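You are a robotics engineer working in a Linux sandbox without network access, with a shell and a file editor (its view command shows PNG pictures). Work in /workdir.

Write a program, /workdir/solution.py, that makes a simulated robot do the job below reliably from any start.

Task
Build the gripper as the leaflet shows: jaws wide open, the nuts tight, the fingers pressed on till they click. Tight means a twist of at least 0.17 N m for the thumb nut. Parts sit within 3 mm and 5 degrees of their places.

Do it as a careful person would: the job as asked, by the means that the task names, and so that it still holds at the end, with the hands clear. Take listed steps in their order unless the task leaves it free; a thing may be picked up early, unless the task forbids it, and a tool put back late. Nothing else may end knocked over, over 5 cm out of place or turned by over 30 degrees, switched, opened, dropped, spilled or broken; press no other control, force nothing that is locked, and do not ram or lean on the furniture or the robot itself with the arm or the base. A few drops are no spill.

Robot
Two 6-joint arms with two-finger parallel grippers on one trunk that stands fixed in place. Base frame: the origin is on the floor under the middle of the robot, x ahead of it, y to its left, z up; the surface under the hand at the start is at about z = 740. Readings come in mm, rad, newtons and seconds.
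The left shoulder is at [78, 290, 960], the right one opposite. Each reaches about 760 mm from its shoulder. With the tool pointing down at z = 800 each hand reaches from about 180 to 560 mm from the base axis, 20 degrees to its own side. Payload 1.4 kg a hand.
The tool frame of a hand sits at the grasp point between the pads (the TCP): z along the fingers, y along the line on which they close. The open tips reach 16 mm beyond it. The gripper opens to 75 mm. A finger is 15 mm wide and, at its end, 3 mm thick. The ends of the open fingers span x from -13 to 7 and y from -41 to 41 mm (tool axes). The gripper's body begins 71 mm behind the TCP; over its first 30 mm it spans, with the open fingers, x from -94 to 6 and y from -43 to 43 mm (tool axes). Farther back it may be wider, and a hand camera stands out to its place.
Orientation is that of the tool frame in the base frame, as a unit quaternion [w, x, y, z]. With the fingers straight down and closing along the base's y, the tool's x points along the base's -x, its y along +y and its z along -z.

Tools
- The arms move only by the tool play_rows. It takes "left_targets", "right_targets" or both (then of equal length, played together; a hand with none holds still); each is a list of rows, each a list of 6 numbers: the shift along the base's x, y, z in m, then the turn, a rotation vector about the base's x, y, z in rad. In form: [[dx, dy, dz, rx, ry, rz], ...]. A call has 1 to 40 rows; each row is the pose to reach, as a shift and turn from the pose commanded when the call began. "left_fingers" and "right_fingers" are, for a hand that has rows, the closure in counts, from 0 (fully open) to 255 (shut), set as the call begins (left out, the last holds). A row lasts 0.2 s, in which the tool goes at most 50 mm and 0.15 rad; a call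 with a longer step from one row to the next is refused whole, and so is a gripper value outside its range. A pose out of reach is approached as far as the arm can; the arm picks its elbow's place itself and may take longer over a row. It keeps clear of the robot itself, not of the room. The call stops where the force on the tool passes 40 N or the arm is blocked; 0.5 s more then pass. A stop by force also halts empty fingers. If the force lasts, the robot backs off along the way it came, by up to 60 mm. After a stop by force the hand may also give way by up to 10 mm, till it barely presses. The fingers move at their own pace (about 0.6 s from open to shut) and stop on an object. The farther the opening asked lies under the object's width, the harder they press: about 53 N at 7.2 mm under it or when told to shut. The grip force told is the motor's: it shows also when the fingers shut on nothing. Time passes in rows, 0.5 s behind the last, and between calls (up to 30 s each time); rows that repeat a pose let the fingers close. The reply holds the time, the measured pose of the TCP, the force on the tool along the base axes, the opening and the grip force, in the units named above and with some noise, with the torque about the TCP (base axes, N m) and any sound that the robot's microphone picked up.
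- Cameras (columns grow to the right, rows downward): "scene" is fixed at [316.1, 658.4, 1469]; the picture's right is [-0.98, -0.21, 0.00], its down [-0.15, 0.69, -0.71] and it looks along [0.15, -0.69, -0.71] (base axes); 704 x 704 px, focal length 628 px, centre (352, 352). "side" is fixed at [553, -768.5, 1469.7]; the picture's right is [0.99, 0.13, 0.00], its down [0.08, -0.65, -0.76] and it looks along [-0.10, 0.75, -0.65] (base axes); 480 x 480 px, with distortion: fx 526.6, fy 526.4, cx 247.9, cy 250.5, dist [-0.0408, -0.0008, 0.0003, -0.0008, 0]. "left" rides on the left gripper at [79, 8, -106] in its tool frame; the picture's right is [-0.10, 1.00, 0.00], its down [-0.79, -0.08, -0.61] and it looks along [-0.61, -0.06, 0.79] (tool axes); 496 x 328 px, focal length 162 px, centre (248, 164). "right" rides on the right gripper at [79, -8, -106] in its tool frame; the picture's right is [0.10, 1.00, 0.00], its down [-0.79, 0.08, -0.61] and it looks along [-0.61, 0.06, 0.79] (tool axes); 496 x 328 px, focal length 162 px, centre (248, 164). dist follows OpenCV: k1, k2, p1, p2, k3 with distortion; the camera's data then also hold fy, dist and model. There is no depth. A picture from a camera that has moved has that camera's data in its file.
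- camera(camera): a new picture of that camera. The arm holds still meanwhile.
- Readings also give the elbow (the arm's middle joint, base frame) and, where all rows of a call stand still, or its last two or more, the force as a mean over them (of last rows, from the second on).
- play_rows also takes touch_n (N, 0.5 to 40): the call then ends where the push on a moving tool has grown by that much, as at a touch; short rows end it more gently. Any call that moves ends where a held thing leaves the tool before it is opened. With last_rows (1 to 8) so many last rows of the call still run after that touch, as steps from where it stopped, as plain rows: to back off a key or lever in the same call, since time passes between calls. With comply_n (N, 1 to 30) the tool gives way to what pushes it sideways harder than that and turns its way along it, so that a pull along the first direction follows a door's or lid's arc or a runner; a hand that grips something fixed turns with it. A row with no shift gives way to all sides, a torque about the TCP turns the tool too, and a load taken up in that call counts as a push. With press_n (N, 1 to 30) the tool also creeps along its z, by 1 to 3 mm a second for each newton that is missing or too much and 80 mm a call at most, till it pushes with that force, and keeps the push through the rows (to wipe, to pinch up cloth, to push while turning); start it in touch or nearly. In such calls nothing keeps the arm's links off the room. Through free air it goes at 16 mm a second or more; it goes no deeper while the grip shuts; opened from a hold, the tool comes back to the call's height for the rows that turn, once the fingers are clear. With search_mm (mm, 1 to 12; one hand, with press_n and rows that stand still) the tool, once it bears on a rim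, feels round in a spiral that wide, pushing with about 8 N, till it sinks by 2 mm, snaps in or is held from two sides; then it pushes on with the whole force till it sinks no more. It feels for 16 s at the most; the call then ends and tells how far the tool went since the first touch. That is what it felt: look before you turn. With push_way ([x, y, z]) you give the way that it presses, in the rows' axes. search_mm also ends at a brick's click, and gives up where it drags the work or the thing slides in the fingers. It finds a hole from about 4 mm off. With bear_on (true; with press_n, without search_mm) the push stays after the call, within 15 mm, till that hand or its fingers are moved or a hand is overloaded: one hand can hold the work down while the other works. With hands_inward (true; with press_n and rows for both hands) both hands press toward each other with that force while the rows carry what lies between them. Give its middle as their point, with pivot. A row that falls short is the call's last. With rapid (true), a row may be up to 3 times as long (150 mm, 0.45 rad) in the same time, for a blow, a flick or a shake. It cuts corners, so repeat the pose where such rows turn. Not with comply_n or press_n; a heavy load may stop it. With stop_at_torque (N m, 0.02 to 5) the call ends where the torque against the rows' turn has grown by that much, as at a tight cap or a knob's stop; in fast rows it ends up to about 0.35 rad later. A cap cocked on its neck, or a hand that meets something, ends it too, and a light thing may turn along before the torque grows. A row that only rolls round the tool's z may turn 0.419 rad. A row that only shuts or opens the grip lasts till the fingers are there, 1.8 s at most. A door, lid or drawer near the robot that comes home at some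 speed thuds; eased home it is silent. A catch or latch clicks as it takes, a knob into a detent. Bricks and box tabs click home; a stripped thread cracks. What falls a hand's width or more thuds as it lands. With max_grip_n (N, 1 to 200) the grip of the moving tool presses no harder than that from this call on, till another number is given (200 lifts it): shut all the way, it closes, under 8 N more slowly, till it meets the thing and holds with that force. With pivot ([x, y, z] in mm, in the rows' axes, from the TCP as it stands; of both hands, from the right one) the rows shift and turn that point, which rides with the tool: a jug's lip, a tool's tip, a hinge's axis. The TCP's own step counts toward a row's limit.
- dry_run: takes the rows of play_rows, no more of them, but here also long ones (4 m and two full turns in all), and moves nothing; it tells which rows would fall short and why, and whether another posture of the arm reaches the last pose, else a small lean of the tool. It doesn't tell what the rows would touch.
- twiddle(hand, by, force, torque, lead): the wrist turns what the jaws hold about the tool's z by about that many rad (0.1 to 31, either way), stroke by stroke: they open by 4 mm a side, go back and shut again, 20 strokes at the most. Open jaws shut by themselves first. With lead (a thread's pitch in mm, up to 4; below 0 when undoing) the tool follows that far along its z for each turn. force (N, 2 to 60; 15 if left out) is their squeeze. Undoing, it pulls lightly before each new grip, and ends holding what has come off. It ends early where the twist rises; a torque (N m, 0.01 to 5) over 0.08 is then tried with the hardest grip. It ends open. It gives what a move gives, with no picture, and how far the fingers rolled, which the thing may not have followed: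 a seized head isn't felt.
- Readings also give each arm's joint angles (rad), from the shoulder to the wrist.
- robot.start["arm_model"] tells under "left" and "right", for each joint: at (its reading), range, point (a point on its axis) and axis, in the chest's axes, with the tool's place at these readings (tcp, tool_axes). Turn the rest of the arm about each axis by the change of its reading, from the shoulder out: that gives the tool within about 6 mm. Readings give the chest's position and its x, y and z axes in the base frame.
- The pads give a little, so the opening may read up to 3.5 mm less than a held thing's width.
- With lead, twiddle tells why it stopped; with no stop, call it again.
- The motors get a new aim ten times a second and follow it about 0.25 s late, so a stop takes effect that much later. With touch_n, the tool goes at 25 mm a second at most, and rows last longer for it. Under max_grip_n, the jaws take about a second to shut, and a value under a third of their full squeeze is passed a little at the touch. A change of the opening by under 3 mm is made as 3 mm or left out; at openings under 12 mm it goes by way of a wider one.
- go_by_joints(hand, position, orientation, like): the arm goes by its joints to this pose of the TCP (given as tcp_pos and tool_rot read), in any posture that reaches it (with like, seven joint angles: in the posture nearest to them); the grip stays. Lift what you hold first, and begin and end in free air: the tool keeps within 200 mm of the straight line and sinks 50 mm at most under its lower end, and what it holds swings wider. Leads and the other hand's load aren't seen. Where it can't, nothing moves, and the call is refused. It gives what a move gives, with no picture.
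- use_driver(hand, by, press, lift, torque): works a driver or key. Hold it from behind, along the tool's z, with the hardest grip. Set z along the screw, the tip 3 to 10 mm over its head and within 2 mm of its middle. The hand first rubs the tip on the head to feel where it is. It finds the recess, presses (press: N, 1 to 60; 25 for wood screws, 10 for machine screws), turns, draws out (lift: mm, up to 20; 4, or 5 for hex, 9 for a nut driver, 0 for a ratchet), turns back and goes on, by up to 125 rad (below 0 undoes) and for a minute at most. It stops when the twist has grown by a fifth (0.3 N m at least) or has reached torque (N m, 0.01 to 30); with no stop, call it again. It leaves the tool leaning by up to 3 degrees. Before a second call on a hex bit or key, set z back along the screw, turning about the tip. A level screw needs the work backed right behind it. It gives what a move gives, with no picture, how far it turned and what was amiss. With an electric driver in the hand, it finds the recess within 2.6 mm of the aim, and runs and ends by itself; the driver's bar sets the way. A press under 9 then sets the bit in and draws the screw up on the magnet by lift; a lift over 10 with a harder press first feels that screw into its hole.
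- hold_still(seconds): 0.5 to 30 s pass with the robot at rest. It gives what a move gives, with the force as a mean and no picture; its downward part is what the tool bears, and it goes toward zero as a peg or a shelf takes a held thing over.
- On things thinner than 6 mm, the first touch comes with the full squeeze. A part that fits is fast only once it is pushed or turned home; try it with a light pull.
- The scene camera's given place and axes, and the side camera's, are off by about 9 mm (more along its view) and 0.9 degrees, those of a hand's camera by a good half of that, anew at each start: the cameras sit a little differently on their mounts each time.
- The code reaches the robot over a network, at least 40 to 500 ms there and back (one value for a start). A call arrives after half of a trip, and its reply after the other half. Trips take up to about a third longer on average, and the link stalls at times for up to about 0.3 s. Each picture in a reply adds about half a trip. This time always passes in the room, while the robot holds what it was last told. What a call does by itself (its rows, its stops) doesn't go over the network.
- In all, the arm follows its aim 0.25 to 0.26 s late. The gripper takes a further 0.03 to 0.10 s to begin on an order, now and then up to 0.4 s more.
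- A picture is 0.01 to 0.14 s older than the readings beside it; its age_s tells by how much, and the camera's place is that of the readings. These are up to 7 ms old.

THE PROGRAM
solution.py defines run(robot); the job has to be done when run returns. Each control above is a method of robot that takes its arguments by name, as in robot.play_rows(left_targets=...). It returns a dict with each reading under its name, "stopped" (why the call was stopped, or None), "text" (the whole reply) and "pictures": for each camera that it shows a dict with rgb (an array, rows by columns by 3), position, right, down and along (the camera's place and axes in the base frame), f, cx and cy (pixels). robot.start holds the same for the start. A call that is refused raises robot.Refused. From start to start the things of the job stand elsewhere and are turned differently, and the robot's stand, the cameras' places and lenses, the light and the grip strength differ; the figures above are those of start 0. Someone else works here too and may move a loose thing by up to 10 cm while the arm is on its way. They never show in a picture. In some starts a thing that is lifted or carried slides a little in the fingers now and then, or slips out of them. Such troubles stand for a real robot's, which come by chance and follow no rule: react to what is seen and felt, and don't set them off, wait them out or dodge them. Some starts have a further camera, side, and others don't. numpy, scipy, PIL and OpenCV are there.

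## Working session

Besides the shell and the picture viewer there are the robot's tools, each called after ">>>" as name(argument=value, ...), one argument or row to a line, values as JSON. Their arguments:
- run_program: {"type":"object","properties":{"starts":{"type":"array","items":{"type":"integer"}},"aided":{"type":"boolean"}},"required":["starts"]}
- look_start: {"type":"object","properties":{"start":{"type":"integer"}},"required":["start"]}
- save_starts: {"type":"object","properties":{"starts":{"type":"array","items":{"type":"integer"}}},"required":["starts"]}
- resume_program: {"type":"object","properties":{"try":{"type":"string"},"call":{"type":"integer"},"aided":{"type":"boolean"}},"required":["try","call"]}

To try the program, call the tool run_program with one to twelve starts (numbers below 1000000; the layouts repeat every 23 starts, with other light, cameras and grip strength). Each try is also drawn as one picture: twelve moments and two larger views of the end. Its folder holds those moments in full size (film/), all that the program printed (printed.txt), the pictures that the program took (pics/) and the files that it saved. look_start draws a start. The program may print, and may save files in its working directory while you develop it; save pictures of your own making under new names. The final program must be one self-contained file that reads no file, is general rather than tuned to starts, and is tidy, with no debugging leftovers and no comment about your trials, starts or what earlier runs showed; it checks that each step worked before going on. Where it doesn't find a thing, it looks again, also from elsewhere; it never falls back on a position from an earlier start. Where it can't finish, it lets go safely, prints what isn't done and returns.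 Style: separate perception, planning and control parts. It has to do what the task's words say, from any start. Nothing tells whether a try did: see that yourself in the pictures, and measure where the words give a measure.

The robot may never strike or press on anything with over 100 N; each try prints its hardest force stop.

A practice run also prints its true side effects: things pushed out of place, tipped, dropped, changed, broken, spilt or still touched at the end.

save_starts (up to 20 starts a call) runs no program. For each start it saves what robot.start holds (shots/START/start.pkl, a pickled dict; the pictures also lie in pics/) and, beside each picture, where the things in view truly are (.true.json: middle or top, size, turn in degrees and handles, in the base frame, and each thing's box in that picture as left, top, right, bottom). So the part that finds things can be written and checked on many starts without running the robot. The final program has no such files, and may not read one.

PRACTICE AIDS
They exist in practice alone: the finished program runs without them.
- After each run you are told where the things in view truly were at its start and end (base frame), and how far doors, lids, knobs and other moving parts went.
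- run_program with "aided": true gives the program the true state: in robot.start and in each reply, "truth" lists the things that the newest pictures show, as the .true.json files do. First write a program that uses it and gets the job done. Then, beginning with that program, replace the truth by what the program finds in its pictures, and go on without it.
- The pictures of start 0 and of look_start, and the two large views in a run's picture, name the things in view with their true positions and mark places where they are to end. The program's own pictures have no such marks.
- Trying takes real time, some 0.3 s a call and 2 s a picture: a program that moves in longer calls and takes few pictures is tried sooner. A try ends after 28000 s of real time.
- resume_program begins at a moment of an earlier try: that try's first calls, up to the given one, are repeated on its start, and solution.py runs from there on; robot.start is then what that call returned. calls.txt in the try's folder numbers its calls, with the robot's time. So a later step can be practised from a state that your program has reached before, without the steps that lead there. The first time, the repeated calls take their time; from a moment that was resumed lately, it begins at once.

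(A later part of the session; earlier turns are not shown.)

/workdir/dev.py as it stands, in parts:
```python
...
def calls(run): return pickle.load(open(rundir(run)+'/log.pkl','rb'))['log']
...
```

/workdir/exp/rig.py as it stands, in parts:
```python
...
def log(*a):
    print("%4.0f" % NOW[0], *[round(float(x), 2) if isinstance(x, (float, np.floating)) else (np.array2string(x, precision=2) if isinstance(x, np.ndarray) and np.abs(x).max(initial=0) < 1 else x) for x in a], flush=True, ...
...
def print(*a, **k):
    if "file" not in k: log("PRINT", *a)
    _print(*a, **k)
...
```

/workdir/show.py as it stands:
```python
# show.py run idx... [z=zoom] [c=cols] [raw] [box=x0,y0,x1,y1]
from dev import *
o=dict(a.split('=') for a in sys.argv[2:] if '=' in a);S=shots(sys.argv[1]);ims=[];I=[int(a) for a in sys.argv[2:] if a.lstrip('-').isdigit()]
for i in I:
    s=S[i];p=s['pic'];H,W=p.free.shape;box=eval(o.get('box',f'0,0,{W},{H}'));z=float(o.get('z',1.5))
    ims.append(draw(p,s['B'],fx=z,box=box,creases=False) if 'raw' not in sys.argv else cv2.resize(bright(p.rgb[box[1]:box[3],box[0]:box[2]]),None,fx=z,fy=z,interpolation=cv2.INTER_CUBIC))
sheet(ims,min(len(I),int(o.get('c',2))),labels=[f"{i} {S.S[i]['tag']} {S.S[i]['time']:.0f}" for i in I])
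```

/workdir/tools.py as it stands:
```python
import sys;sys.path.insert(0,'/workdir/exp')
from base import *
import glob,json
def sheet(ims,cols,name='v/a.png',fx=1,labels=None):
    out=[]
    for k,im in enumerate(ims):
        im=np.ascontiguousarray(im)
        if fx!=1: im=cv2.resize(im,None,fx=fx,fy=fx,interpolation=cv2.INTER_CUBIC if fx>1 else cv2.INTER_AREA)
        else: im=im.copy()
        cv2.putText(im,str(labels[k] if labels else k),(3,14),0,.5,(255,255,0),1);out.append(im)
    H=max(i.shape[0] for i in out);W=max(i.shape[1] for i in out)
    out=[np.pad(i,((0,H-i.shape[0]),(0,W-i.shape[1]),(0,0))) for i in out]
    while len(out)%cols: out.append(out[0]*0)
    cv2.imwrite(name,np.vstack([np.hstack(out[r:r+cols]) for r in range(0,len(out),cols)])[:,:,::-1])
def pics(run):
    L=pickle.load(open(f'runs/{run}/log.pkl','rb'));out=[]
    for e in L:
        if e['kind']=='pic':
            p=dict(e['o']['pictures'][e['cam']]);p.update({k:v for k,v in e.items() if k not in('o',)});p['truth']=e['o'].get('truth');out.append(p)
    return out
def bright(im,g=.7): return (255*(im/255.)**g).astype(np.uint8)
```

```bash
cd /workdir && grep -vE "^ *[0-9]+ (pic|hover|palm) " runs/018_start22/full.txt | cut -c1-150 | head -150
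```

```text
   4 mount left 0.89 [-0.4  6.2 -3.8 -0.4  0.2 -0.6]
   9 mount right 0.88 [ 3.4  0.2 -3.3  0.5 -0.1  0. ]
   9 -- checkpoint 6 ['palm'] cpu 2
   9 find palm 0.99 507 [ 320.1 -115.   743.6]
  34 errors right 6 [  1.3  -6.7  11.6  12.1 -45.1   5.6   0.2   0.5   0.2  -0.    0.    0. ] [ 320.2 -116.5   -1.2]
  73 errors left 6 [ 21.2  14.   -5.   80.6  -5.6 -17.7   0.2  -0.3   1.2  -0.   -0.   -0.4] [ 314.4 -108.8   -1.2]
  79 scene palm 1.0 507 [ -4.8   0.9 -10.4   0.6   0.5   2.6]
  79 found wheel 0 [449.4 152.5 746. ] 0
  79 found wheel 0 [ 622.5 -180.1  746. ] 0
  79 found wheel 0 [ 662.7 -323.9  746. ] 0
  79 found wheel 0 [ 464.7 -380.2  746. ] 0
  79 found pinion 0 [612.8 -99.5 746. ] 0
  79 found nut 0 [544.9 147.8 747. ] 0
  79 found nut 0 [ 347.3 -262.4  747. ] 0
  79 found nut 0 [ 405.2 -290.9  747. ] 0
  79 found nut 0 [ 534.1 -323.5  747. ] 0
  79 found rack 0 [628.9 258.4 757.4] 0
  79 found rack 0 [502.1 -91.7 757.4] 0
  79 found keeper 1 [ 492.3 -203.7  752. ] 0
  79 found keeper 1 [ 550.1 -226.6  752. ] 0
  79 found finger 1 [549.2 338.2 750. ] 0
  79 found finger 1 [586.8   6.  750. ] 0
  79 found pad 0 [407.2 227.1 753.8] 0
  79 found pad 0 [503.6  33.3 753.8] 0
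  79 inventory {'wheel': 4, 'pinion': 1, 'rack': 2, 'keeper': 2, 'nut': 4, 'finger': 2, 'pad': 2}
  79 == palm right 0.05 tilt [0, 0] 8 [ 314.4 -108.8  740. ] [345.   0. 740.]
  94 landed 13.72 [-0.74  0.39  0.27] [ 0.9 -0.4  1.8]
  95 closed 7.4 8
 104 put [-1.7  2.8 -0.6  0.4  0.4  0.2] [-0.5  0.   4.8]
 135 errors left 6 [ 21.7  20.  -10.6  77.9  -5.8 -10.    0.4  -1.   -0.6  -0.    0.   -0.1] [344.6   2.    3.1]
 164 errors right 6 [ 27.5  -2.9   8.5  12.2 -44.7  12.3   0.1   0.8  -0.2   0.2   0.    0.2] [345.6   2.8   3.1]
 169 scene palm 0.99 488 [ 2.6 -2.4 -3.8 -0.2 -0.1 -0.5]
 169 -- checkpoint 73 ['palm'] cpu 19
 169 -- checkpoint 73 ['wheel'] cpu 19
 169 == wheel right 0.01 tilt [0, 0] 20 [ 464.7 -380.2  740. ] [318.9 -43.6 752. ]
 175 part wheel 0.99 80 [-3.  -2.2  0.1 -0.   0.1 -0. ]
 179 landed -0.14 [-1.3 -0.8 -0. ] [0.  0.2 5.5]
 181 closed 18.6 20
 186 load 0.94 47 [-0.34 -0.09 -0.09 -0.   -0.31 -0.  ]
 190 peck [-0.1  0.1  3.2  0.1  0.3  0. ] [ 0.1 -0.6  0.6]
 191 lowered 6 [ 0.19 -0.54 -0.92 -0.26 -0.25  0.01] [ 0.1  1.5 10. ]
 195 fitted wheel 0.98 96 0.68 0.98 [ 0.34 -0.07  0.35  0.51  0.27  0.  ]
 195 -- checkpoint 86 ['wheel'] cpu 21
 195 == wheel left 0.01 tilt [0, 0] 20 [449.4 152.5 740. ] [318.2  49.2 752. ]
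 206 part wheel 0.99 80 [-0.3  1.3 -0.6 -0.1 -0.   0. ]
 209 landed -2.29 [ 0.68 -0.44  0.  ] [-0.8  0.2  6.2]
 211 closed 18.8 20
 216 load 0.98 47 [ 0.41  0.03  0.06 -0.03 -0.66 -0.  ]
 219 peck [-0.5 -0.   2.1  0.  -0.2 -0.2] [-0.5  0.6  1.1]
 220 lowered 6 [-0.2  0.6 -2.5  0.3  0.3 -0.3] [-0.1  0.3  9.3]
 224 fitted wheel 0.93 90 0.68 0.97 [ 0.25 -0.4  -0.26  0.39  0.21  0.  ]
 224 -- checkpoint 100 ['wheel'] cpu 23
 224 == wheel right 2.0 tilt [25, 25] 20 [ 615.3 -175.7  740. ] [372.2 -43.2 752. ]
 235 part wheel 1.0 79 [ 6.8 -7.1  0.2  0.  -0.1  0. ]
 240 landed -0.77 [-0.38 -0.66  0.18] [-0.5 -1.2  7.6]
 241 closed 18.8 20
 247 load 0.88 48 [-1.3 -0.1 -0.2 -0.  -0.8  0. ]
 251 peck [-0.1  0.1  1.9  0.2 -0.   0. ] [0.7 0.3 1.4]
 252 lowered 6 [-0.2 -0.7 -1.2 -0.1 -0.  -0. ] [-0.4  0.1 12.7]
 256 fitted wheel 0.95 92 0.76 0.99 [-0.44 -0.21 -0.11 -0.31 -0.47  0.  ]
 256 -- checkpoint 114 ['wheel'] cpu 26
 256 == wheel right 2.9 tilt [30, 30] 20 [ 661.4 -326.2  740. ] [371.6  49.3 752. ]
 261 missed wheel [ 661.4 -326.2  746. ] 0.0 80 (np.float64(1.0), np.float32(0.0))
 261 PRINT Trouble with the wheel: the wheel is not where it was
 261 -- checkpoint 116 ['wheel'] cpu 27
 270 found wheel 0 [ 578.4 -362.4  746. ] 0
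 270 inventory {'wheel': 1, 'pinion': 1, 'rack': 2, 'keeper': 2, 'nut': 4, 'finger': 2, 'pad': 2}
 270 -- checkpoint 120 ['wheel'] cpu 30
 270 == wheel right 0.5 tilt [0, 0] 20 [ 578.4 -362.4  740. ] [371.6  49.3 752. ]
 278 part wheel 1.0 80 [ 0.5 -1.3  0.9 -0.  -0.1  0. ]
 282 landed -1.09 [1.1 0.7 0. ] [-2.4  0.3  5.2]
 283 closed 18.8 20
 290 load 0.98 48 [-2.  -0.1 -0.2 -0.  -0.5 -0. ]
 294 peck [-0.5  0.1  2.   0.2  0.2  0. ] [0.3 0.1 0.9]
 295 lowered 6 [ 0.7 -1.5 -2.8 -0.3 -0.2 -0.1] [ 2.3  2.2 10.9]
 299 fitted wheel 0.96 96 0.68 0.99 [0.34 0.04 0.28 0.71 0.25 0.  ]
 299 -- checkpoint 133 ['pinion'] cpu 31
 299 == pinion right 2.13 tilt [25, 25] 34 [ 613.1 -102.   740. ] [345.7   3.7 752. ]
 303 part pinion 0.96 185 [ 3.2  0.9  1.   0.  -0.2  0.7]
 308 landed -1.73 [ 2.  -0.6 -1. ] [-0.3 -1.2  7. ]
 311 landed -0.01 [-1.5  0.4  0.7] [ 0.1 -0.8  6.6]
 313 closed 32.5 34
 320 load 0.34 150 [-1.4  0.  -0.2  0.   0.2 -0. ]
 320 slid? 0.99 146 [-2.8 -0.2 -7.3 -0.  -1.  -0. ]
 323 peck [ 0.7  1.4  1.5  0.5 -0.3  0. ] [ 1.1 -0.8  1.2]
 324 lowered 6 [-0.5 -2.8 -0.3 -0.6  0.3 -0.1] [-1.1 -2.4 10.7]
 328 fitted pinion 0.96 202 0.93 1.0 [-0.11 -0.19 -0.01  0.   -0.01  0.47]
 328 -- checkpoint 147 ['rack'] cpu 33
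 328 == rack right 0.06 tilt [0, 0] 9.6 [503.  -93.3 740. ] [337.5 -21.  752. ]
 333 part rack 0.99 199 [-0.51 -0.37 -0.79  0.02  0.06  0.34]
 337 landed 16.85 [-1.9  0.6 -1.8] [0.4 0.1 0.7]
 340 landed 17.25 [-1.9 -1.1 -2.3] [-0.3  0.4  1.1]
 343 landed 16.93 [-1.7  1.1 -1.9] [0.4 0.2 1.1]
 346 landed 14.82 [-1.3  1.2  0.2] [-0.4 -0.4  0.8]
 347 closed 9.3 9.6
 352 load 0.85 95 [-0.21 -0.01 -0.06 -0.17 -0.55 -0.  ]
 352 fitted pinion 0.84 86 0.2 1.0 [ 0.   -0.    0.01  0.   -0.    0.37]
 352 rack x 8.38
 355 peck [-0.1  0.6  1.8  0.1 -0.1 -0.1] [0.1 0.2 1.1]
 357 lowered 6 [ 1.9 -2.4 -0.8 -0.2 -0.3 -0.2] [-0.9 -0.4  9.9]
 360 fitted rack 0.91 192 0.99 0.99 [ 1.2 -0.4  0.   0.  -0.1  0.3]
 360 fitted rack 0.89 192 0.99 0.99 [-0.08 -0.5   0.14  0.   -0.05  0.22]
 360 -- checkpoint 163 ['rack'] cpu 35
 360 == rack left 3.3 tilt [25, 25] 11.6 [633.3 255.4 740. ] [335. 155. 740.]
 372 part rack 0.83 241 [ 2.   4.1  0.   0.2 -0.3 -0.3]
 376 landed 25.61 [-1.4  0.2 -2.2] [ 0.6 -0.6  1. ]
 379 landed 26.22 [-2.2 -0.1 -2.5] [ 1.  -0.1  1. ]
 382 landed 24.86 [-2.3 -0.3 -1. ] [0.2 0.4 0. ]
 385 landed 22.77 [-0.15  0.34  0.33] [-1.2  0.1  1.1]
 386 closed 10.8 11.6
 393 load 0.21 229 [-1.2  0.1 -1.1 -0.  -0.2  0.1]
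 393 slid? 0.91 220 [-3.5  0.2 -4.5 -0.2 -0.3  0.2]
 396 put [-2.4  1.4 -0.3  0.4  0.3 -0.2] [-2.3  0.   8.3]
 399 -- checkpoint 177 ['rack'] cpu 38
 399 == rack left 0.09 tilt [0, 0] 9.6 [332.6 156.4 740. ] [353.9  28.1 752. ]
 404 part rack 0.94 265 [ 0.28  0.92 -0.22  0.08  0.11 -0.17]
 408 landed 14.39 [ 1.  -0.2  0.6] [-0.4  0.   1. ]
 410 closed 9.3 9.6
 416 load 0.87 252 [-0.56 -0.08 -1.    0.06  0.17 -0.16]
 416 fitted rack 0.8 201 0.72 0.99 [ 0.29 -0.42  0.08 -0.03 -0.04  0.18]
 416 rack x 6.85
 420 peck [ 2.5 -1.3 11.2  0.1 -0.4 -0.1] [ 0.1 -0.7  5. ]
 420 load 0.91 232 [ 0.13  0.1  -0.31  0.   -0.08  0.05]
 420 fitted rack 0.84 201 0.81 0.99 [ 0.27 -0.44  0.06 -0.01 -0.02  0.23]
 420 rack x 6.86
 420 seen [ 2.5 -1.3 12.5  0.1 -0.4 -0.2]
 423 peck [-1.6 -0.   1.7  0.2  0.1 -0.3] [ 1.1 -0.9  0.3]
 424 lowered 6 [ 1.6  0.4  0.1 -0.1 -0.1 -0.3] [ 1.1 -0.8  9.5]
 431 fitted rack 0.78 229 0.84 0.99 [ 2.1 -0.5  0.   0.   0.   0.2]
 431 fitted rack 0.91 266 1.0 1.0 [ 0.03 -0.04 -0.   -0.04  0.03 -0.24]
 431 fitted rack 0.91 266 1.0 1.0 [ 0.   -0.04 -0.03 -0.04  0.03 -0.24]
 431 -- checkpoint 194 ['jaws'] cpu 42
 443 fitted rack 0.92 186 0.99 0.99 [-0.34 -0.37  0.02  0.11 -0.04  0.18]
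 446 landed 27.84 [ 0.23 -0.17 -0.84] [-0.1 -0.1  0.8]
 447 closed 9.3 9.6
 454 fitted rack 0.95 188 0.98 1.0 [-0.41 -0.24  0.03  0.05 -0.06  0.01]
 454 fitted rack 0.83 236 0.99 0.98 [ 0.38 -0.21  0.04  0.01  0.01 -0.18]
 454 fitted rack 0.93 188 0.98 1.0 [-0.14 -0.29  0.23  0.03 -0.06 -0.01]
 454 -- checkpoint 205 ['keeper'] cpu 44
 454 == keeper right 0.87 tilt [0, 0] 31 [ 491.4 -202.3  749. ] [345.1 -41.7 764.7]
 460 part keeper 0.95 146 [-0.3 -2.6 -0.3 -0.2  0.1  0.2]
 464 landed 7.38 [-0.09  0.35 -0.88] [-0.4 -0.5  0.7]
 466 closed 29.6 31
 472 load 0.93 119 [ 0.22 -0.08 -0.65 -0.01  0.1  -0.1 ]
 475 peck [-0.2  0.2  7.5  0.2 -0.1 -0.2] [ 0.  -0.4  1.1]
 477 lowered 6 [-0.  -1.8  0.4 -0.4  0.1 -0.1] [0.8 0.1 9.3]
 480 fitted rack 0.87 151 0.73 0.98 [ 0.09  0.44  0.1   0.03 -0.09 -0.16]
 480 fitted rack 0.9 162 0.8 0.99 [-0.08 -0.22  0.04  0.   -0.01 -0.11]
 480 fitted keeper 0.97 155 0.97 0.99 [-0.14 -0.49  0.83  0.16  0.1   0.03]
 480 -- checkpoint 218 ['keeper'] cpu 46
```

View /workdir/runs/018_start22/film.png

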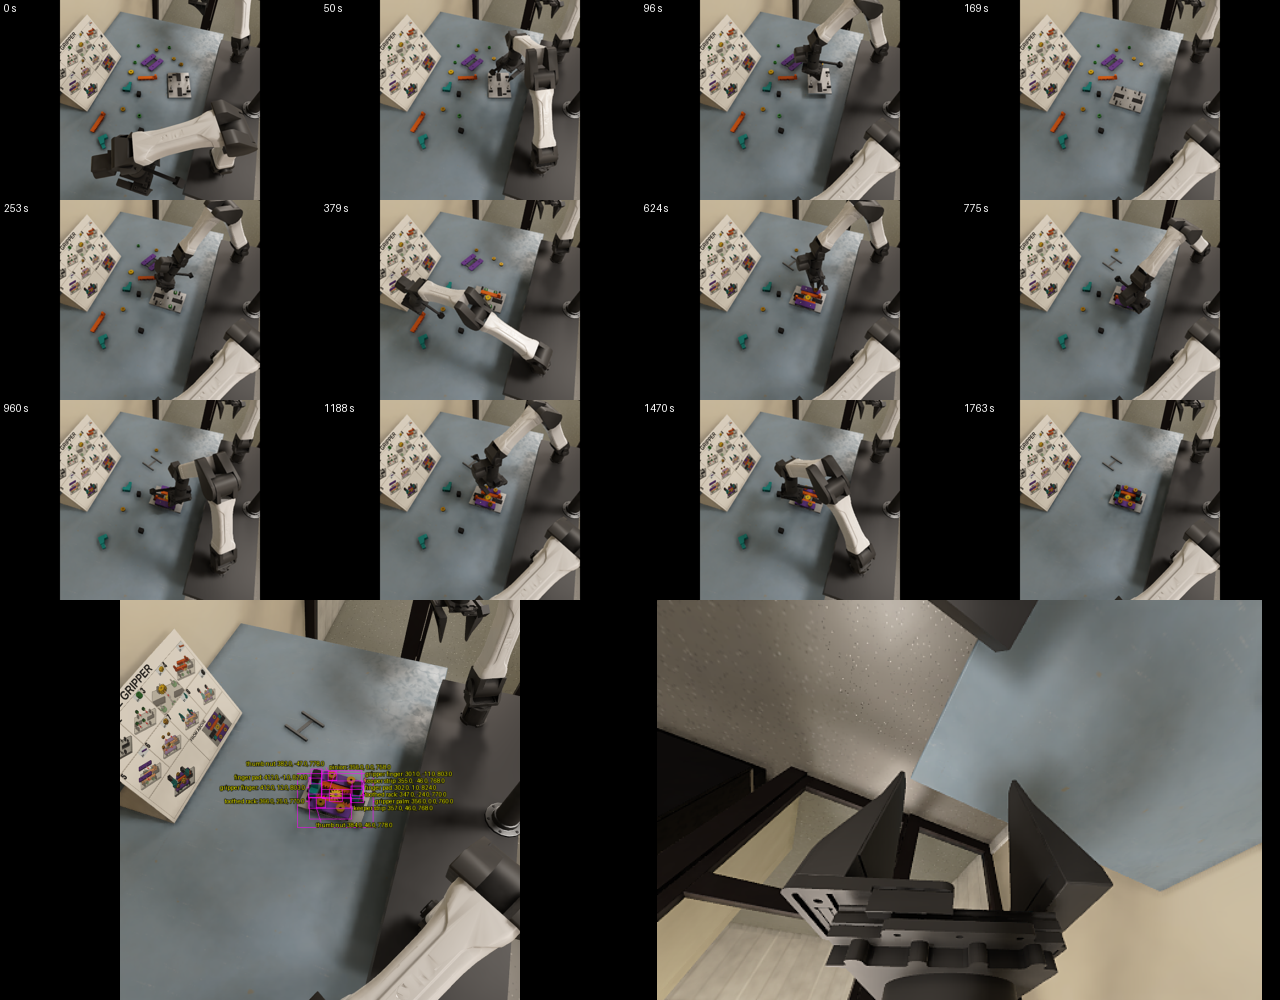

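```bash
cd /workdir && cat > tm.py <<'EOF'
import pickle,sys,glob,time,numpy as np
for r in sorted(glob.glob(f'runs/{sys.argv[1]}*')):
    L=pickle.load(open(r+'/log.pkl','rb'))['log'];d={}
    for e in L: d.setdefault(e['name'],[]).append(e['t1']-e['t0'])
    print(r,time.strftime('%H:%M:%S',time.gmtime(L[0]['t0'])),time.strftime('%H:%M:%S',time.gmtime(L[-1]['t1'])),'sim',[e['o']['time_s'] for e in L if 'time_s' in e['o']][-1],{k:(len(v),round(sum(v))) for k,v in d.items()},'own',round(L[-1]['t1']-L[0]['t0']-sum(map(sum,d.values()))))
EOF
python3 tm.py 018; grep -vE "^ *[0-9]+ (pic|hover|palm|back) " runs/018_start22/full.txt | cut -c1-190 | sed -n '160,215p'
```

```text
runs/018_start0 19:35:35 20:32:54 sim 1816.4 {'go_by_joints': (15, 15), 'play_rows': (517, 3189), 'camera': (141, 149)} own 85
runs/018_start22 19:35:36 20:33:38 sim 1763.1 {'go_by_joints': (10, 9), 'play_rows': (538, 3260), 'camera': (126, 129)} own 84
runs/018_start3 19:35:37 20:30:50 sim 1743.6 {'go_by_joints': (7, 8), 'play_rows': (426, 2952), 'camera': (112, 176)} own 178
runs/018_start7 19:35:36 20:00:38 sim 1015.5 {'go_by_joints': (4, 5), 'play_rows': (268, 1237), 'camera': (107, 173)} own 87
 511 lowered 6 [-0.65 -0.84  0.46 -0.74  0.35 -0.05] [-0.6 -0.7  9.5]
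 515 fitted rack 0.81 153 0.87 1.0 [ 0.03  0.43  0.02  0.01 -0.12 -0.15]
 515 fitted rack 0.9 174 0.71 0.93 [-0.04 -0.11  0.01 -0.    0.03 -0.17]
 515 fitted keeper 0.92 156 0.96 0.99 [ 0.01  0.35  0.69  0.09 -0.08 -0.27]
 515 -- checkpoint 234 ['nut'] cpu 47
 515 == nut right 0.0 tilt [0, 0] 24 [ 347.2 -262.2  740. ] [318.2 -41.9 770.7]
 521 part nut 0.97 91 [-1.3  0.6 -0.5  0.   0.   0. ]
 524 landed -0.33 [ 2.4 -0.   0. ] [-1.2  0.3  8.5]
 527 landed 0.3 [ 0.65 -0.62  0.  ] [-0.2  0.4  7.4]
 528 closed 22.2 24
 536 load 0.92 52 [ 0.18 -0.09 -0.03  0.02 -0.48  0.  ]
 539 peck [ 0.5  2.3  8.8  0.6  0.1 -0. ] [-2.5 -1.2  8.3]
 539 load 0.92 53 [ 0.02  0.02 -0.04  0.03 -0.38  0.  ]
 539 seen [0.9 2.6 9.7 0.2 0.1 0. ]
 543 peck [ 0.7  0.1  7.   0.1 -0.4 -0.2] [-0.8 -1.3  6. ]
 543 load 0.77 52 [-0.08 -0.01 -0.02  0.03 -0.34  0.  ]
 543 seen [ 0.6  0.7  6.9 -0.3 -0.6 -0.3]
 549 first turn [  0.5  -1.4   6.3  -2.    1.1 171.4] [1.5 1.3 3.8] [ 0.01 -0.07  0.05]
 553 fitted rack 0.85 204 0.83 0.99 [ 0.06  0.37  0.04  0.04 -0.07 -0.03]
 553 fitted rack 0.86 240 0.78 0.96 [ 0.02  0.08  0.02  0.05  0.03 -0.31]
 553 fitted nut 0.97 89 1.0 0.78 [ 0.15  0.28 -0.13 -0.18  0.06 -0.  ]
 553 -- checkpoint 251 ['nut'] cpu 50
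 562 fitted nut 0.91 89 1.0 0.86 [ 0.5   0.48 -0.04  0.09  0.01  0.  ]
 574 stroke 36.2 [-1.2 -0.4 -1.6] [1.9 1.6 3.7] [-0.06 -0.04  0.06] 23.0
 591 stroke 35.63 [-1.2 -0.1 -1.3] [1.3 0.5 3.2] [ 0.05 -0.11  0.08] 23.0
 607 stroke 35.05 [-0.99 -0.4  -0.19] [1.  1.9 3.5] [ 0.   -0.05  0.04] 23.0
 624 stroke 34.48 [-0.8 -0.6 -1.8] [0.7 1.3 4.4] [ 0.   -0.09  0.02] 22.4
 626 -- checkpoint 270 ['nut'] cpu 51
 635 fitted nut 0.85 89 1.0 0.86 [ 0.37  0.76  0.16 -0.36  0.2  -0.  ]
 647 stroke 33.91 [-1.3  0.4 -1. ] [2.1 2.  3.6] [-0.03 -0.03  0.06] 22.6
 663 stroke 33.34 [-0.9 -1.1 -0.6] [1.2 1.8 5.2] [ 0.04 -0.04  0.03] 22.6
 680 stroke 32.76 [-0.8 -0.4 -1.1] [1.3 0.4 5.1] [-0.06 -0.03  0.03] 22.6
 696 stroke 32.19 [-1.   0.1 -1.7] [1.  0.3 3.7] [ 0.06 -0.05  0.06] 23.0
 698 -- checkpoint 289 ['nut'] cpu 51
 707 fitted nut 0.89 89 1.0 0.86 [ 0.5   0.47 -0.04 -0.25 -0.   -0.  ]
 720 stroke 31.62 [-1.5  0.8 -1.4] [2.4 0.8 3.7] [ 0.05 -0.09  0.03] 23.0
 736 STOP 298 play_rows stopped in row 21 (right hand): the torque grew by the amount asked; the commanded pose is now the measured on
 736 stroke 31.04 [-0.8 -0.3 -1.1] [-0.9  0.5 -1.7] [-0.07  0.03 -0.13] 22.6
 748 twists [0.17 0.23 0.23 0.28] [-0.4  1.1 -0.4] [1.8 0.9 8. ]
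 753 fitted rack 0.93 167 0.48 0.97 [-0.04  0.1   0.07  0.01 -0.04 -0.03]
 753 fitted rack 0.79 107 0.59 0.93 [ 0.13  0.18 -0.02 -0.02 -0.    0.01]
 753 fitted nut 0.98 89 1.0 0.81 [-0.26  0.56 -0.3  -0.22 -0.11 -0.  ]
 753 -- checkpoint 311 ['nut'] cpu 53
 753 == nut right 0.0 tilt [0, 0] 24 [ 403.  -290.6  740. ] [317.2  50.7 770.7]
 759 part nut 0.94 89 [ 0.31 -0.72 -0.41 -0.01 -0.02  0.  ]
 763 landed -0.15 [ 1.1  0.8 -0. ] [-1.3 -1.   7.4]
 764 closed 22.4 24
 772 load 0.98 54 [-0.94 -0.01 -0.03  0.    0.4   0.  ]
 775 peck [ 0.1 -0.3  5.3  0.  -0.1  0. ] [ 0.3 -0.7  5.4]
 775 load 0.83 54 [-0.05  0.02  0.    0.01  0.18 -0.  ]
 775 seen [ 0.1  0.2  5.9 -0.2  0.3  0.1]
 782 first turn [  0.8  -0.3   4.9  -0.5   0.5 164.7] [-0.8  1.9  2.5] [ 0.06 -0.17  0.04]
 786 fitted rack 0.84 159 0.83 0.98 [ 0.25  0.33 -0.02 -0.02 -0.06 -0.08]
 786 fitted rack 0.88 180 0.51 0.95 [-0.14 -0.16 -0.    0.05  0.01  0.07]
 786 fitted nut 0.94 89 1.0 0.79 [-0.42  0.63 -0.09 -0.46 -0.31  0.  ]
 786 -- checkpoint 325 ['nut'] cpu 55
```

```bash
cd /workdir && cat > lg.sh <<'EOF'
#!/bin/bash
# lg.sh run from to [exclude regex]
awk -v a=$2 -v b=$3 '$1>=a && $1<=b' $(ls -d runs/$1*|tail -1)/full.txt | grep -vE "^ *[0-9]+ (${4:-hover|palm|back|fitted rack}) " | sed -E 's/np\.float(64|32)//g; s/ +/ /g; s/\[ /[/g; s/ \]/]/g' | cut -c1-${W:-140}
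EOF
chmod +x lg.sh; grep -nE "PRINT|REPLAN|STOP" runs/018_start0/full.txt | cut -c1-120; ./lg.sh 018_start22 1480 1770
```

```text
193: 390 REPLAN
408: 867 STOP 351 play_rows stopped in row 21 (left hand): the torque grew by the amount asked; the commanded pose is no
478:1117 STOP 427 play_rows stopped in row 20 (right hand): the torque grew by the amount asked; the commanded pose is n
544:1375 STOP 503 play_rows stopped in row 24 (right hand): the torque grew by the amount asked; the commanded pose is n
586:1445 STOP 542 play_rows stopped in row 8 (right hand): the force on the tool passed its limit at 40 N (the readings 
587:1445 PRINT Trouble with the nut: stopped in row 8 (right hand): the force on the tool passed its limit at 40 N (the 
656:1681 STOP 613 play_rows stopped in row 21 (right hand): the torque grew by the amount asked; the commanded pose is n
671:1714 STOP 629 play_rows stopped in row 11 (left hand): the force on the tool passed its limit at 40 N (the readings 
672:1714 PRINT Trouble with the finger: stopped in row 11 (left hand): the force on the tool passed its limit at 40 N (t
688:1743 STOP 641 play_rows stopped in row 2 (left hand): the force on the tool passed its limit at 40 N (the readings a
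690:1743 PRINT Trouble with the finger: the jaws did not shut on the finger as they should
703:1764 STOP 650 play_rows stopped in row 12 (left hand): the force on the tool passed its limit at 40 N (the readings 
704:1764 PRINT Trouble with the finger: stopped in row 12 (left hand): the force on the tool passed its limit at 40 N (t
716:1783 STOP 658 play_rows stopped in row 11 (left hand): the force on the tool passed its limit at 40 N (the readings 
717:1783 PRINT Trouble with the finger: stopped in row 11 (left hand): the force on the tool passed its limit at 40 N (t
731:1808 STOP 668 play_rows stopped in row 12 (left hand): the force on the tool passed its limit at 40 N (the readings 
732:1808 PRINT Trouble with the finger: stopped in row 12 (left hand): the force on the tool passed its limit at 40 N (t
738:1816 PRINT Not done: finger, pad
1482 pic 93 part
1482 part finger 0.96 167 [-3. 4. -3. -0.1 -0.1 -0.1]
1485 landed -0.16 [2.4 -0.2 0.1] [-3.5 1.2 4.7]
1489 landed -0.07 [1.9 -2.4 0.7] [-3.9 -0.2 7.3]
1490 closed 15.2 16
1498 load 0.74 88 [-0.2 0. -1.8 0.2 -0.1 0.2]
1498 slid? 0.72 101 [0.5 0. -2.8 0. -0.1 0.1]
1498 pic 94 load
1501 put [3.1 -1.1 0.5 -0.4 -0.3 0.2] [-2.5 0.8 2.4]
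1503 -- checkpoint 548 ['finger'] cpu 71
1503 == finger left 0.03 tilt [0, 0] 20 [398.1 153.9 740.] [289.6 -8.1 772.]
1509 pic 95 part
1509 part finger 0.99 134 [1.5 -0.8 -0.1 -0. -0.4 -0.2]
1512 landed 7.25 [-0.5 -1. -2.2] [0.1 -0.7 1.5]
1515 landed 4.37 [0.7 -1.2 0.6] [-0.7 -0.1 0.4]
1516 closed 19.4 20
1522 load 0.87 126 [0.76 0.58 -0.24 0.17 0.15 0.42]
1522 pic 96 both
1525 peck [-0. 0.6 4.7 0.3 0.1 0.] [-0.4 -0.1 1.1]
1527 lowered 6 [-1.2 -0.2 -0.5 -0.1 0.1 0.1] [-1.4 -0.1 9.3]
1528 press 12 [-1.6 -0.6 -0.8 -0.3 0.2 0.] [0.2 -0.9 10.1] 
1530 press 16 [-3.1 -1.3 -1.4 -0.4 0.4 -0.1] [-0.4 0.3 11.6] 
1531 press 20 [-2.6 -0.6 -1.4 -0.3 0.5 0.1] [-0.8 0.1 11.9] 
1532 press 24 [-3. -1.1 -2.2 -0.4 0.5 0.] [0.4 -0.9 15.] 
1534 call 563 play_rows {'heard': 'snap'}
1534 press 28 [-3.5 -0.9 -3.5 -0.4 0.6 0.1] [-0.1 -0.5 18.6] snap
1540 fitted finger 0.88 144 1.0 0.99 [0.6 0.4 0.7 0.2 -1.2 -0.7]
1540 pic 97 verify
1540 -- checkpoint 568 ['finger'] cpu 73
1540 == finger left 23.39 tilt [35, 35] 42 [577.1 37.5 750.] [434.7 275. 750.]
1547 pic 98 part
1547 part finger 0.99 154 [8. -0.4 -0.5 -0.2 -0. 0.]
1551 landed -1.76 [5.2 -0.8 -1.1] [-2.4 2.1 5.7]
1554 landed 0.35 [5.2 -1.3 -1.1] [-1.4 1.9 7.2]
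1558 landed -0.54 [4.6 0.4 -0.7] [-4.4 3.7 3.1]
1561 landed 0.17 [1.7 1.7 1.4] [1.1 0.8 7.3]
1563 closed 41.6 42
1572 load 0.22 130 [-1.4 -0.1 -1.4 -0. 0.4 0.]
1572 slid? 0.56 104 [-9.2 0. 0.8 0.1 -0.8 -0.2]
1572 pic 99 load
1575 put [0.1 -0.6 -5.2 -0.3 -0.1 0.2] [-0.3 -0.1 1.7]
1577 -- checkpoint 581 ['finger'] cpu 76
1577 == finger left 8.42 tilt [35, 55] 16 [434.8 274.4 750.] [395. -175. 740.]
1582 pic 100 part
1582 part finger 0.9 156 [2.1 12.1 0.4 -0.1 0.1 8.3]
1586 landed 6.5 [0.7 -1.7 -2.4] [-1.6 -2.4 1.5]
1589 landed 6.78 [0.1 -0.9 -3.2] [-2.7 -1.1 0.9]
1591 landed 5.39 [-0.5 -2.3 -1.9] [-3.1 -2.4 1.1]
1592 closed 15.0 16
1601 load 1.0 166 [1.6 0.3 1.5 -0.3 -0.4 0.5]
1601 pic 101 load
1604 put [2.5 -5.2 0.6 -1.2 -0.8 -0.] [-0.4 0.4 2.7]
1607 -- checkpoint 593 ['finger'] cpu 77
1607 == finger right 0.18 tilt [5, 5] 20 [397.5 -180.2 740.] [399.9 17. 772.]
1620 pic 102 part
1620 part finger 0.98 128 [-0.5 -2.8 0.3 -0.1 -0.2 0.1]
1624 landed 5.62 [0.32 0.12 -0.65] [-0.3 0.3 0.9]
1625 closed 19.4 20
1630 load 0.93 143 [0.54 -0.16 -0.63 -0.28 -0.53 -0.02]
1630 pic 103 both
1634 peck [0. 0.3 4.5 0. 0.1 0.1] [-0.3 -0.2 0.4]
1635 lowered 6 [-0.3 -0.32 0.67 -0.08 0.1 0.13] [0.3 0.8 10.4]
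1636 call 605 play_rows {'heard': 'snap'}
1636 press 12 [-1.4 -0. -1.5 0. 0.3 0.2] [1.2 0.8 14.5] snap
1642 fitted finger 0.99 134 1.0 1.0 [-0.4 0. 1.1 0.1 -0.3 0.1]
1642 pic 104 verify
1642 -- checkpoint 610 ['pad'] cpu 78
1642 == pad left 0.04 tilt [0, 0] 20 [405.3 229.4 740.] [289.2 4.4 810.1]
1653 pic 105 part
1653 part pad 1.0 100 [0.9 -0.4 -1.4 -0.1 -0.3 -0.2]
1657 landed -0.13 [-0.64 -0.73 0.] [-0.3 -1. 7.4]
1658 closed 18.2 20
1665 load 0.82 44 [0.33 0.01 0.29 -0. -0.65 0.01]
1665 pic 106 both
1665 fitted finger 0.85 94 0.78 0.99 [0.43 0.15 0.11 0.39 -0.19 -0.12]
1668 peck [0.7 -1.1 19.3 -0.1 -0.1 0.1] [-0.5 -1.7 3.4]
1668 load 0.71 45 [-0.14 -0.05 0.19 0. -0.48 -0.01]
1668 slid? 0.74 43 [-1. -0. 1.4 0. -0.5 -0.]
1668 pic 107 both
1668 fitted finger 0.66 77 0.55 0.99 [0.4 0.66 -0.25 -0.7 -0.41 0.06]
1668 seen [0.7 0. 20.1 -0.3 -0.6 0.]
1671 peck [0.5 -1.3 22.1 -0.2 0.1 -0.1] [0.7 0.1 7.1]
1671 load 0.69 45 [-0.11 0.01 0.14 -0.01 -0.35 0.02]
1671 slid? 0.74 43 [-0.8 0. 1.1 -0. -0.1 0.]
1671 pic 108 both
1671 fitted finger 0.81 79 0.55 0.97 [-0.2 -0. 0.04 -0.09 0.06 -0.02]
1671 seen [0.1 -1.1 22.2 -0.4 0. -0.1]
1675 peck [-1.9 0. 21.9 -0.2 -0.2 0.2] [0.8 -1. 8.3]
1675 load 0.84 45 [-0.12 0.01 0.15 -0.01 -0.32 0.02]
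1675 pic 109 both
1675 fitted finger 0.89 108 0.57 1.0 [-0.1 0.3 -0.1 -0.4 -1.3 0.]
1675 seen [-2.4 0.5 21.8 -0.3 -1.2 0.1]
1678 peck [1.1 -1.9 21.9 -0. -0.1 -0.1] [-0.4 0.1 7.5]
1678 load 0.73 45 [-0.14 -0.01 0.12 -0. -0.3 0.]
1678 slid? 0.81 43 [-0.8 -0. 1. -0. 0.1 -0.]
1678 pic 110 both
1678 fitted finger 0.8 75 0.53 0.99 [0.16 -0.14 0.17 -0.08 0.45 -0.03]
1678 seen [1.7 -2. 21.7 0.1 0.2 0.1]
1682 peck [0.2 -2.1 21.8 -0.1 -0.3 -0.] [-0.3 0.4 6.1]
1682 load 0.76 45 [-0.07 -0.02 0.09 -0.01 -0.2 0.01]
1682 pic 111 both
1682 fitted finger 0.77 74 0.51 0.99 [-0.14 -0.48 0.24 0.5 0.64 0.19]
1682 seen [0.4 -2.6 21.6 0.6 0.3 -0.3]
1685 peck [0.5 0.4 19.6 -0.1 -0.3 0.1] [-0.3 -0.1 4.4]
1685 load 0.73 45 [-0.06 -0.04 0.06 0.01 -0.14 -0.01]
1685 slid? 0.73 44 [-0.46 -0.04 0.64 0.01 0.36 -0.02]
1685 pic 112 both
1685 fitted finger 0.65 77 0.55 0.99 [0.14 0.23 -0.06 -0.07 0.11 0.02]
1685 seen [0.8 1.1 19.2 0.1 -0.1 0.2]
1687 lowered 6 [-2.2 -0.8 7.9 0.1 0.2 0.1] [-1.1 -0.5 9.6]
1689 press 12 [-3. -1.1 4.9 -0.1 0.2 0.2] [0.2 -1.3 16.7] 
1690 press 16 [-3.9 -1.4 2.6 -0.2 0.5 0.1] [0.2 -0.6 18.7] 
1692 press 20 [-3.8 -0.9 -0.1 -0. 0.8 0.2] [-1.4 -0.1 22.6] 
1693 press 24 [-3.8 -2.3 -0.9 -0.8 0.3 0.2] [1.5 -1.4 19.5] 
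1695 press 28 [-5.5 -2. -4.7 0.2 1.4 0.2] [0.1 -0.3 25.3] 
1701 fitted pad 0.85 87 1.0 0.97 [-0.2 -1.6 0.3 -1. 0.2 -0.]
1701 pic 113 verify
1701 -- checkpoint 641 ['pad'] cpu 82
1701 == pad left 0.47 tilt [10, 10] 20 [503. 33.3 740.] [400.6 4.8 810.2]
1706 pic 114 part
1706 part pad 0.98 100 [4.9 -0.3 -1.1 -0.1 -0. -2.2]
1710 landed -0.59 [-1.5 3.5 0.3] [2.7 -2.1 7.9]
1713 landed -0.15 [-0.41 -0.36 0.07] [-0.1 -0.3 7.3]
1714 closed 18.2 20
1719 load 0.22 46 [-0.43 -0.11 -0.01 -0.01 -0.02 -0.04]
1719 slid? 0.87 39 [-3.5 -0. -0.8 0. -0.9 -0.]
1719 pic 115 both
1719 fitted finger 0.92 149 1.0 0.99 [-0.05 -0.71 0.08 0.07 0.4 -0.82]
1722 peck [0.2 3.1 19.1 0.7 0.1 0.1] [-0.5 -1.8 4.7]
1722 load 1.0 40 [0.09 -0.11 -0.02 0.01 -0.03 -0.03]
1722 pic 116 both
1722 fitted finger 0.83 122 0.85 0.99 [-0.07 0.24 0.59 -0.81 0.18 -0.26]
1722 seen [-0.1 2.5 19.3 1.5 -0.3 0.4]
1724 lowered 6 [-3.5 -1.9 -3.1 -1.2 1.1 0.9] [-1.8 -0.6 7.8]
1726 press 12 [-4.8 -2.6 -3.7 -1.2 1.3 0.8] [0.2 -0.9 9.2] 
1727 press 16 [-5. -1.8 -3.6 -1.3 1.6 0.9] [-0.6 -0.8 9.6] 
1729 press 20 [-5.7 -2.8 -5.5 -1.3 1.7 0.8] [-0.3 -0.7 15.8] 
1730 press 24 [-6.7 -1.9 -5.5 -1.2 1.9 0.9] [1.4 -3. 17.5] 
1732 press 28 [-6.8 -2.3 -6.8 -1.2 1.8 0.8] [-0.3 -2. 20.1] 
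1738 fitted pad 0.92 99 1.0 0.95 [0.1 0.2 -0.9 -1. 0.5 0.5]
1738 pic 117 verify
1738 -- checkpoint 662 ['jaws'] cpu 84
1742 fitted finger 0.97 95 0.59 0.98 [-0.73 -0.67 -0.17 0.24 0.27 0.21]
1745 landed 39.88 [-1. 1.5 -2.2] [-1.3 -1.6 1.]
1748 landed 39.65 [-0.9 0.3 -1.9] [-0.6 0.2 2.]
1750 closed 19.6 20
1756 fitted finger 0.95 111 0.6 0.96 [-1.2 -1.3 0.3 0.8 1.9 0.5]
1756 pic 118 verify
1763 PRINT The gripper is built.
```

```bash
cd /workdir && ./lg.sh 018_start0 1415 1460 'hover|palm|fitted rack'; ./lg.sh 018_start0 1695 1790 'palm'
```

```text
1416 landed 36.0 [-0.58 0.03 -0.99] [-0.1 0.3 1.7]
1417 closed 11.0 11.6
1423 pic 109 verify
1423 -- checkpoint 534 ['nut'] cpu 72
1423 == nut right 4.27 tilt [35, 35] 24 [666.3 -120.9 740.] [440. -295. 740.]
1430 pic 110 part
1430 part nut 1.0 97 [4. -2.5 -1.1 -0. 0.1 -0.]
1434 landed -0.18 [-1.2 -0.1 0.8] [-2.4 -0.7 5.1]
1435 closed 22.7 24
1442 load 0.94 68 [-1.1 -0.1 -0.1 0. -0.5 -0.]
1442 missed pad [567.3 -612.5 753.8] 0.11 98 ((1.0), (0.0))
1442 pic 111 load
1445 STOP 542 play_rows stopped in row 8 (right hand): the force on the tool passed its limit at 40 N (the readings are from after the
1445 PRINT Trouble with the nut: stopped in row 8 (right hand): the force on the tool passed its limit at 40 N (the readings are from after 
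1445 -- checkpoint 542 ['nut'] cpu 73
1451 load 0.93 68 [0.01 -0.04 -0.03 0.01 -0.27 -0.01]
1451 missed rack [608.6 225.4 752.] 0.0 104 ((0.43621399176954734), (0.0))
1451 missed pad [567.3 -612.5 753.8] 0.11 98 ((1.0), (0.0))
1451 pic 112 load
1454 put [1.6 0.2 -2.8 0.2 -0.4 0.] [-1. 0.6 4.6]
1457 -- checkpoint 550 ['nut'] cpu 74
1457 == nut right 0.0 tilt [0, 0] 24 [441.6 -294.8 740.] [344.8 -94.9 770.7]
1696 fitted rack 0.67 140 0.73 0.96 [-0.29 0.28 -0.04 -0.04 -0.02 -0.08]
1696 fitted rack 0.91 158 0.36 0.97 [0.2 0.19 0.05 -0. 0.02 0.03]
1696 fitted nut 0.92 91 1.0 0.78 [0.13 0.32 -0.49 -0. -0.26 -0.]
1696 pic 121 verify
1696 -- checkpoint 624 ['finger'] cpu 80
1696 == finger left 8.57 tilt [45, 45] 16 [399.3 263.8 750.] [425. 305. 740.]
1710 hover [-1.5 0.6 -3.6 0.1 0.9 0.2]
1710 missed rack [608.6 225.4 752.] 0.38 295 ((0.8403041825095057), (0.0))
1710 pic 122 part
1710 part finger 0.95 162 [-1.3 5.7 -2.4 0.2 0.1 0.6]
1714 STOP 629 play_rows stopped in row 11 (left hand): the force on the tool passed its limit at 40 N (the readings are from after the
1714 PRINT Trouble with the finger: stopped in row 11 (left hand): the force on the tool passed its limit at 40 N (the readings are from aft
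1714 -- checkpoint 629 ['finger'] cpu 80
1722 missed rack [608.6 225.4 752.] 0.0 230 ((1.0), (0.0))
1722 missed pad [547.4 -615.9 753.8] 0.16 99 ((1.0), (0.0010260257))
1722 pic 123 look
1722 inventory {'wheel': 0, 'pinion': 0, 'rack': 1, 'keeper': 0, 'nut': 0, 'finger': 2, 'pad': 3}
1722 -- checkpoint 634 ['finger'] cpu 81
1722 == finger left 8.58 tilt [45, 45] 16 [399.5 266.8 750.] [395. 170. 740.]
1729 hover [-0.6 1.1 -2. 0.2 0.8 -0.1]
1729 missed rack [608.6 225.4 752.] 0.34 302 ((0.8875968992248062), (0.0))
1729 pic 124 part
1729 part finger 0.95 166 [-2.2 3.2 -2.2 0.2 0. -0.3]
1733 landed 0.13 [2.7 -4.8 -0.1] [-11.6 3.5 19.9]
1736 landed 0.41 [2.7 -5. -0.1] [-10.6 3.9 18.6]
1739 landed -0.39 [3.7 -4.4 -1.1] [-7.7 3.2 14.9]
1742 landed 0.29 [2.2 -5.8 0.3] [-7.8 2.3 14.8]
1743 STOP 641 play_rows stopped in row 2 (left hand): the force on the tool passed its limit at 40 N (the readings are from after the 
1743 closed 21.1 16
1743 PRINT Trouble with the finger: the jaws did not shut on the finger as they should
1743 -- checkpoint 641 ['finger'] cpu 82
1751 missed rack [608.6 225.4 752.] 0.0 230 ((1.0), (0.0))
1751 missed pad [547.4 -615.9 753.8] 0.16 99 ((1.0), (0.001384895))
1751 pic 125 look
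1751 inventory {'wheel': 0, 'pinion': 0, 'rack': 1, 'keeper': 0, 'nut': 0, 'finger': 2, 'pad': 3}
1751 -- checkpoint 646 ['finger'] cpu 83
1751 == finger left 8.59 tilt [45, 45] 16 [399.5 266.8 750.] [395. 170. 740.]
1758 hover [-1.7 -0.3 -3.2 -0. 0.7 0.1]
1758 missed rack [608.6 225.4 752.] 0.37 302 ((0.8850574712643678), (0.0))
1758 pic 126 part
1758 part finger 0.98 163 [-1.1 2.7 -2.5 0.2 0. -0.1]
1762 landed 0.42 [2.3 -3. 0.3] [-9.6 3.2 17.1]
1764 STOP 650 play_rows stopped in row 12 (left hand): the force on the tool passed its limit at 40 N (the readings are from after the
1764 PRINT Trouble with the finger: stopped in row 12 (left hand): the force on the tool passed its limit at 40 N (the readings are from aft
1764 -- checkpoint 650 ['finger'] cpu 83
1772 missed rack [608.6 225.4 752.] 0.0 230 ((1.0), (0.0))
1772 missed pad [547.4 -615.9 753.8] 0.14 99 ((1.0), (0.0002862977))
1772 pic 127 look
1772 inventory {'wheel': 0, 'pinion': 0, 'rack': 1, 'keeper': 0, 'nut': 0, 'finger': 2, 'pad': 3}
1772 -- checkpoint 655 ['finger'] cpu 84
1772 == finger left 8.59 tilt [45, 45] 16 [399.5 266.8 750.] [395. 170. 740.]
1780 hover [-2.2 -0.4 -1.1 -0.1 0.6 0.1]
1780 missed rack [608.6 225.4 752.] 0.29 306 ((0.9186046511627907), (0.0))
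1780 pic 128 part
1780 part finger 0.95 163 [-1.4 2.6 -2.2 0.2 0. -0.3]
1783 STOP 658 play_rows stopped in row 11 (left hand): the force on the tool passed its limit at 40 N (the readings are from after the
1783 PRINT Trouble with the finger: stopped in row 11 (left hand): the force on the tool passed its limit at 40 N (the readings are from aft
1783 -- checkpoint 658 ['finger'] cpu 85
```

```bash
cd /workdir && python3 show.py 018_start0 111 122 123 124 z=1.4 c=2 && python3 - <<'EOF'
import sys;sys.argv=['']
from dev import *
L=calls('018_start0')
for e in L:
    if e['n'] in (540,541,542,627,628,629,637,638,641):
        o=e['o'];h='right' if e['n']<600 else 'left'
        if e['name']=='play_rows': print(e['n'],o[h+'_tcp_pos'],o[h+'_joint angles'],o[h+'_ft_force'],o[h+'_ft_torque'],len(e['kw'][h+'_targets']),o['text'][:0])
EOF
```

```text
540 [435.8, -293.2, 780.3] [0.016, 0.4, 0.0, 2.316, -0.166, 1.562, -0.021] [0.4, 0.2, 1.2] [-0.02, 0.03, 0.02] 26 
542 [434.6, -292.9, 751.3] [0.016, 0.503, 0.0, 2.33, -0.274, 1.557, -0.028] [-1.1, 0.5, 0.3] [0.0, -0.04, 0.01] 9 
627 [361.4, 309.1, 802.5] [-0.264, 0.157, 0.0, 2.59, -0.103, 0.958, -0.81] [0.2, 0.1, 1.6] [0.02, 0.05, 0.02] 26 
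629 [357.0, 313.3, 752.6] [-0.284, 0.389, 0.0, 2.634, -0.368, 0.951, -0.824] [-1.3, -0.9, 1.7] [0.06, -0.05, 0.06] 11 
637 [356.4, 312.3, 751.8] [-0.302, 0.403, 0.0, 2.641, -0.389, 0.911, -0.833] [-11.6, 3.5, 19.9] [0.32, -0.12, 0.2] 11 
638 [355.6, 312.8, 752.2] [-0.298, 0.398, 0.0, 2.642, -0.389, 0.92, -0.831] [-10.6, 3.9, 18.6] [0.27, -0.12, 0.15] 12 
641 [358.3, 313.2, 752.2] [-0.3, 0.405, 0.0, 2.644, -0.41, 0.916, -0.831] [-1.8, 0.3, 2.6] [0.06, -0.03, 0.01] 3 
```

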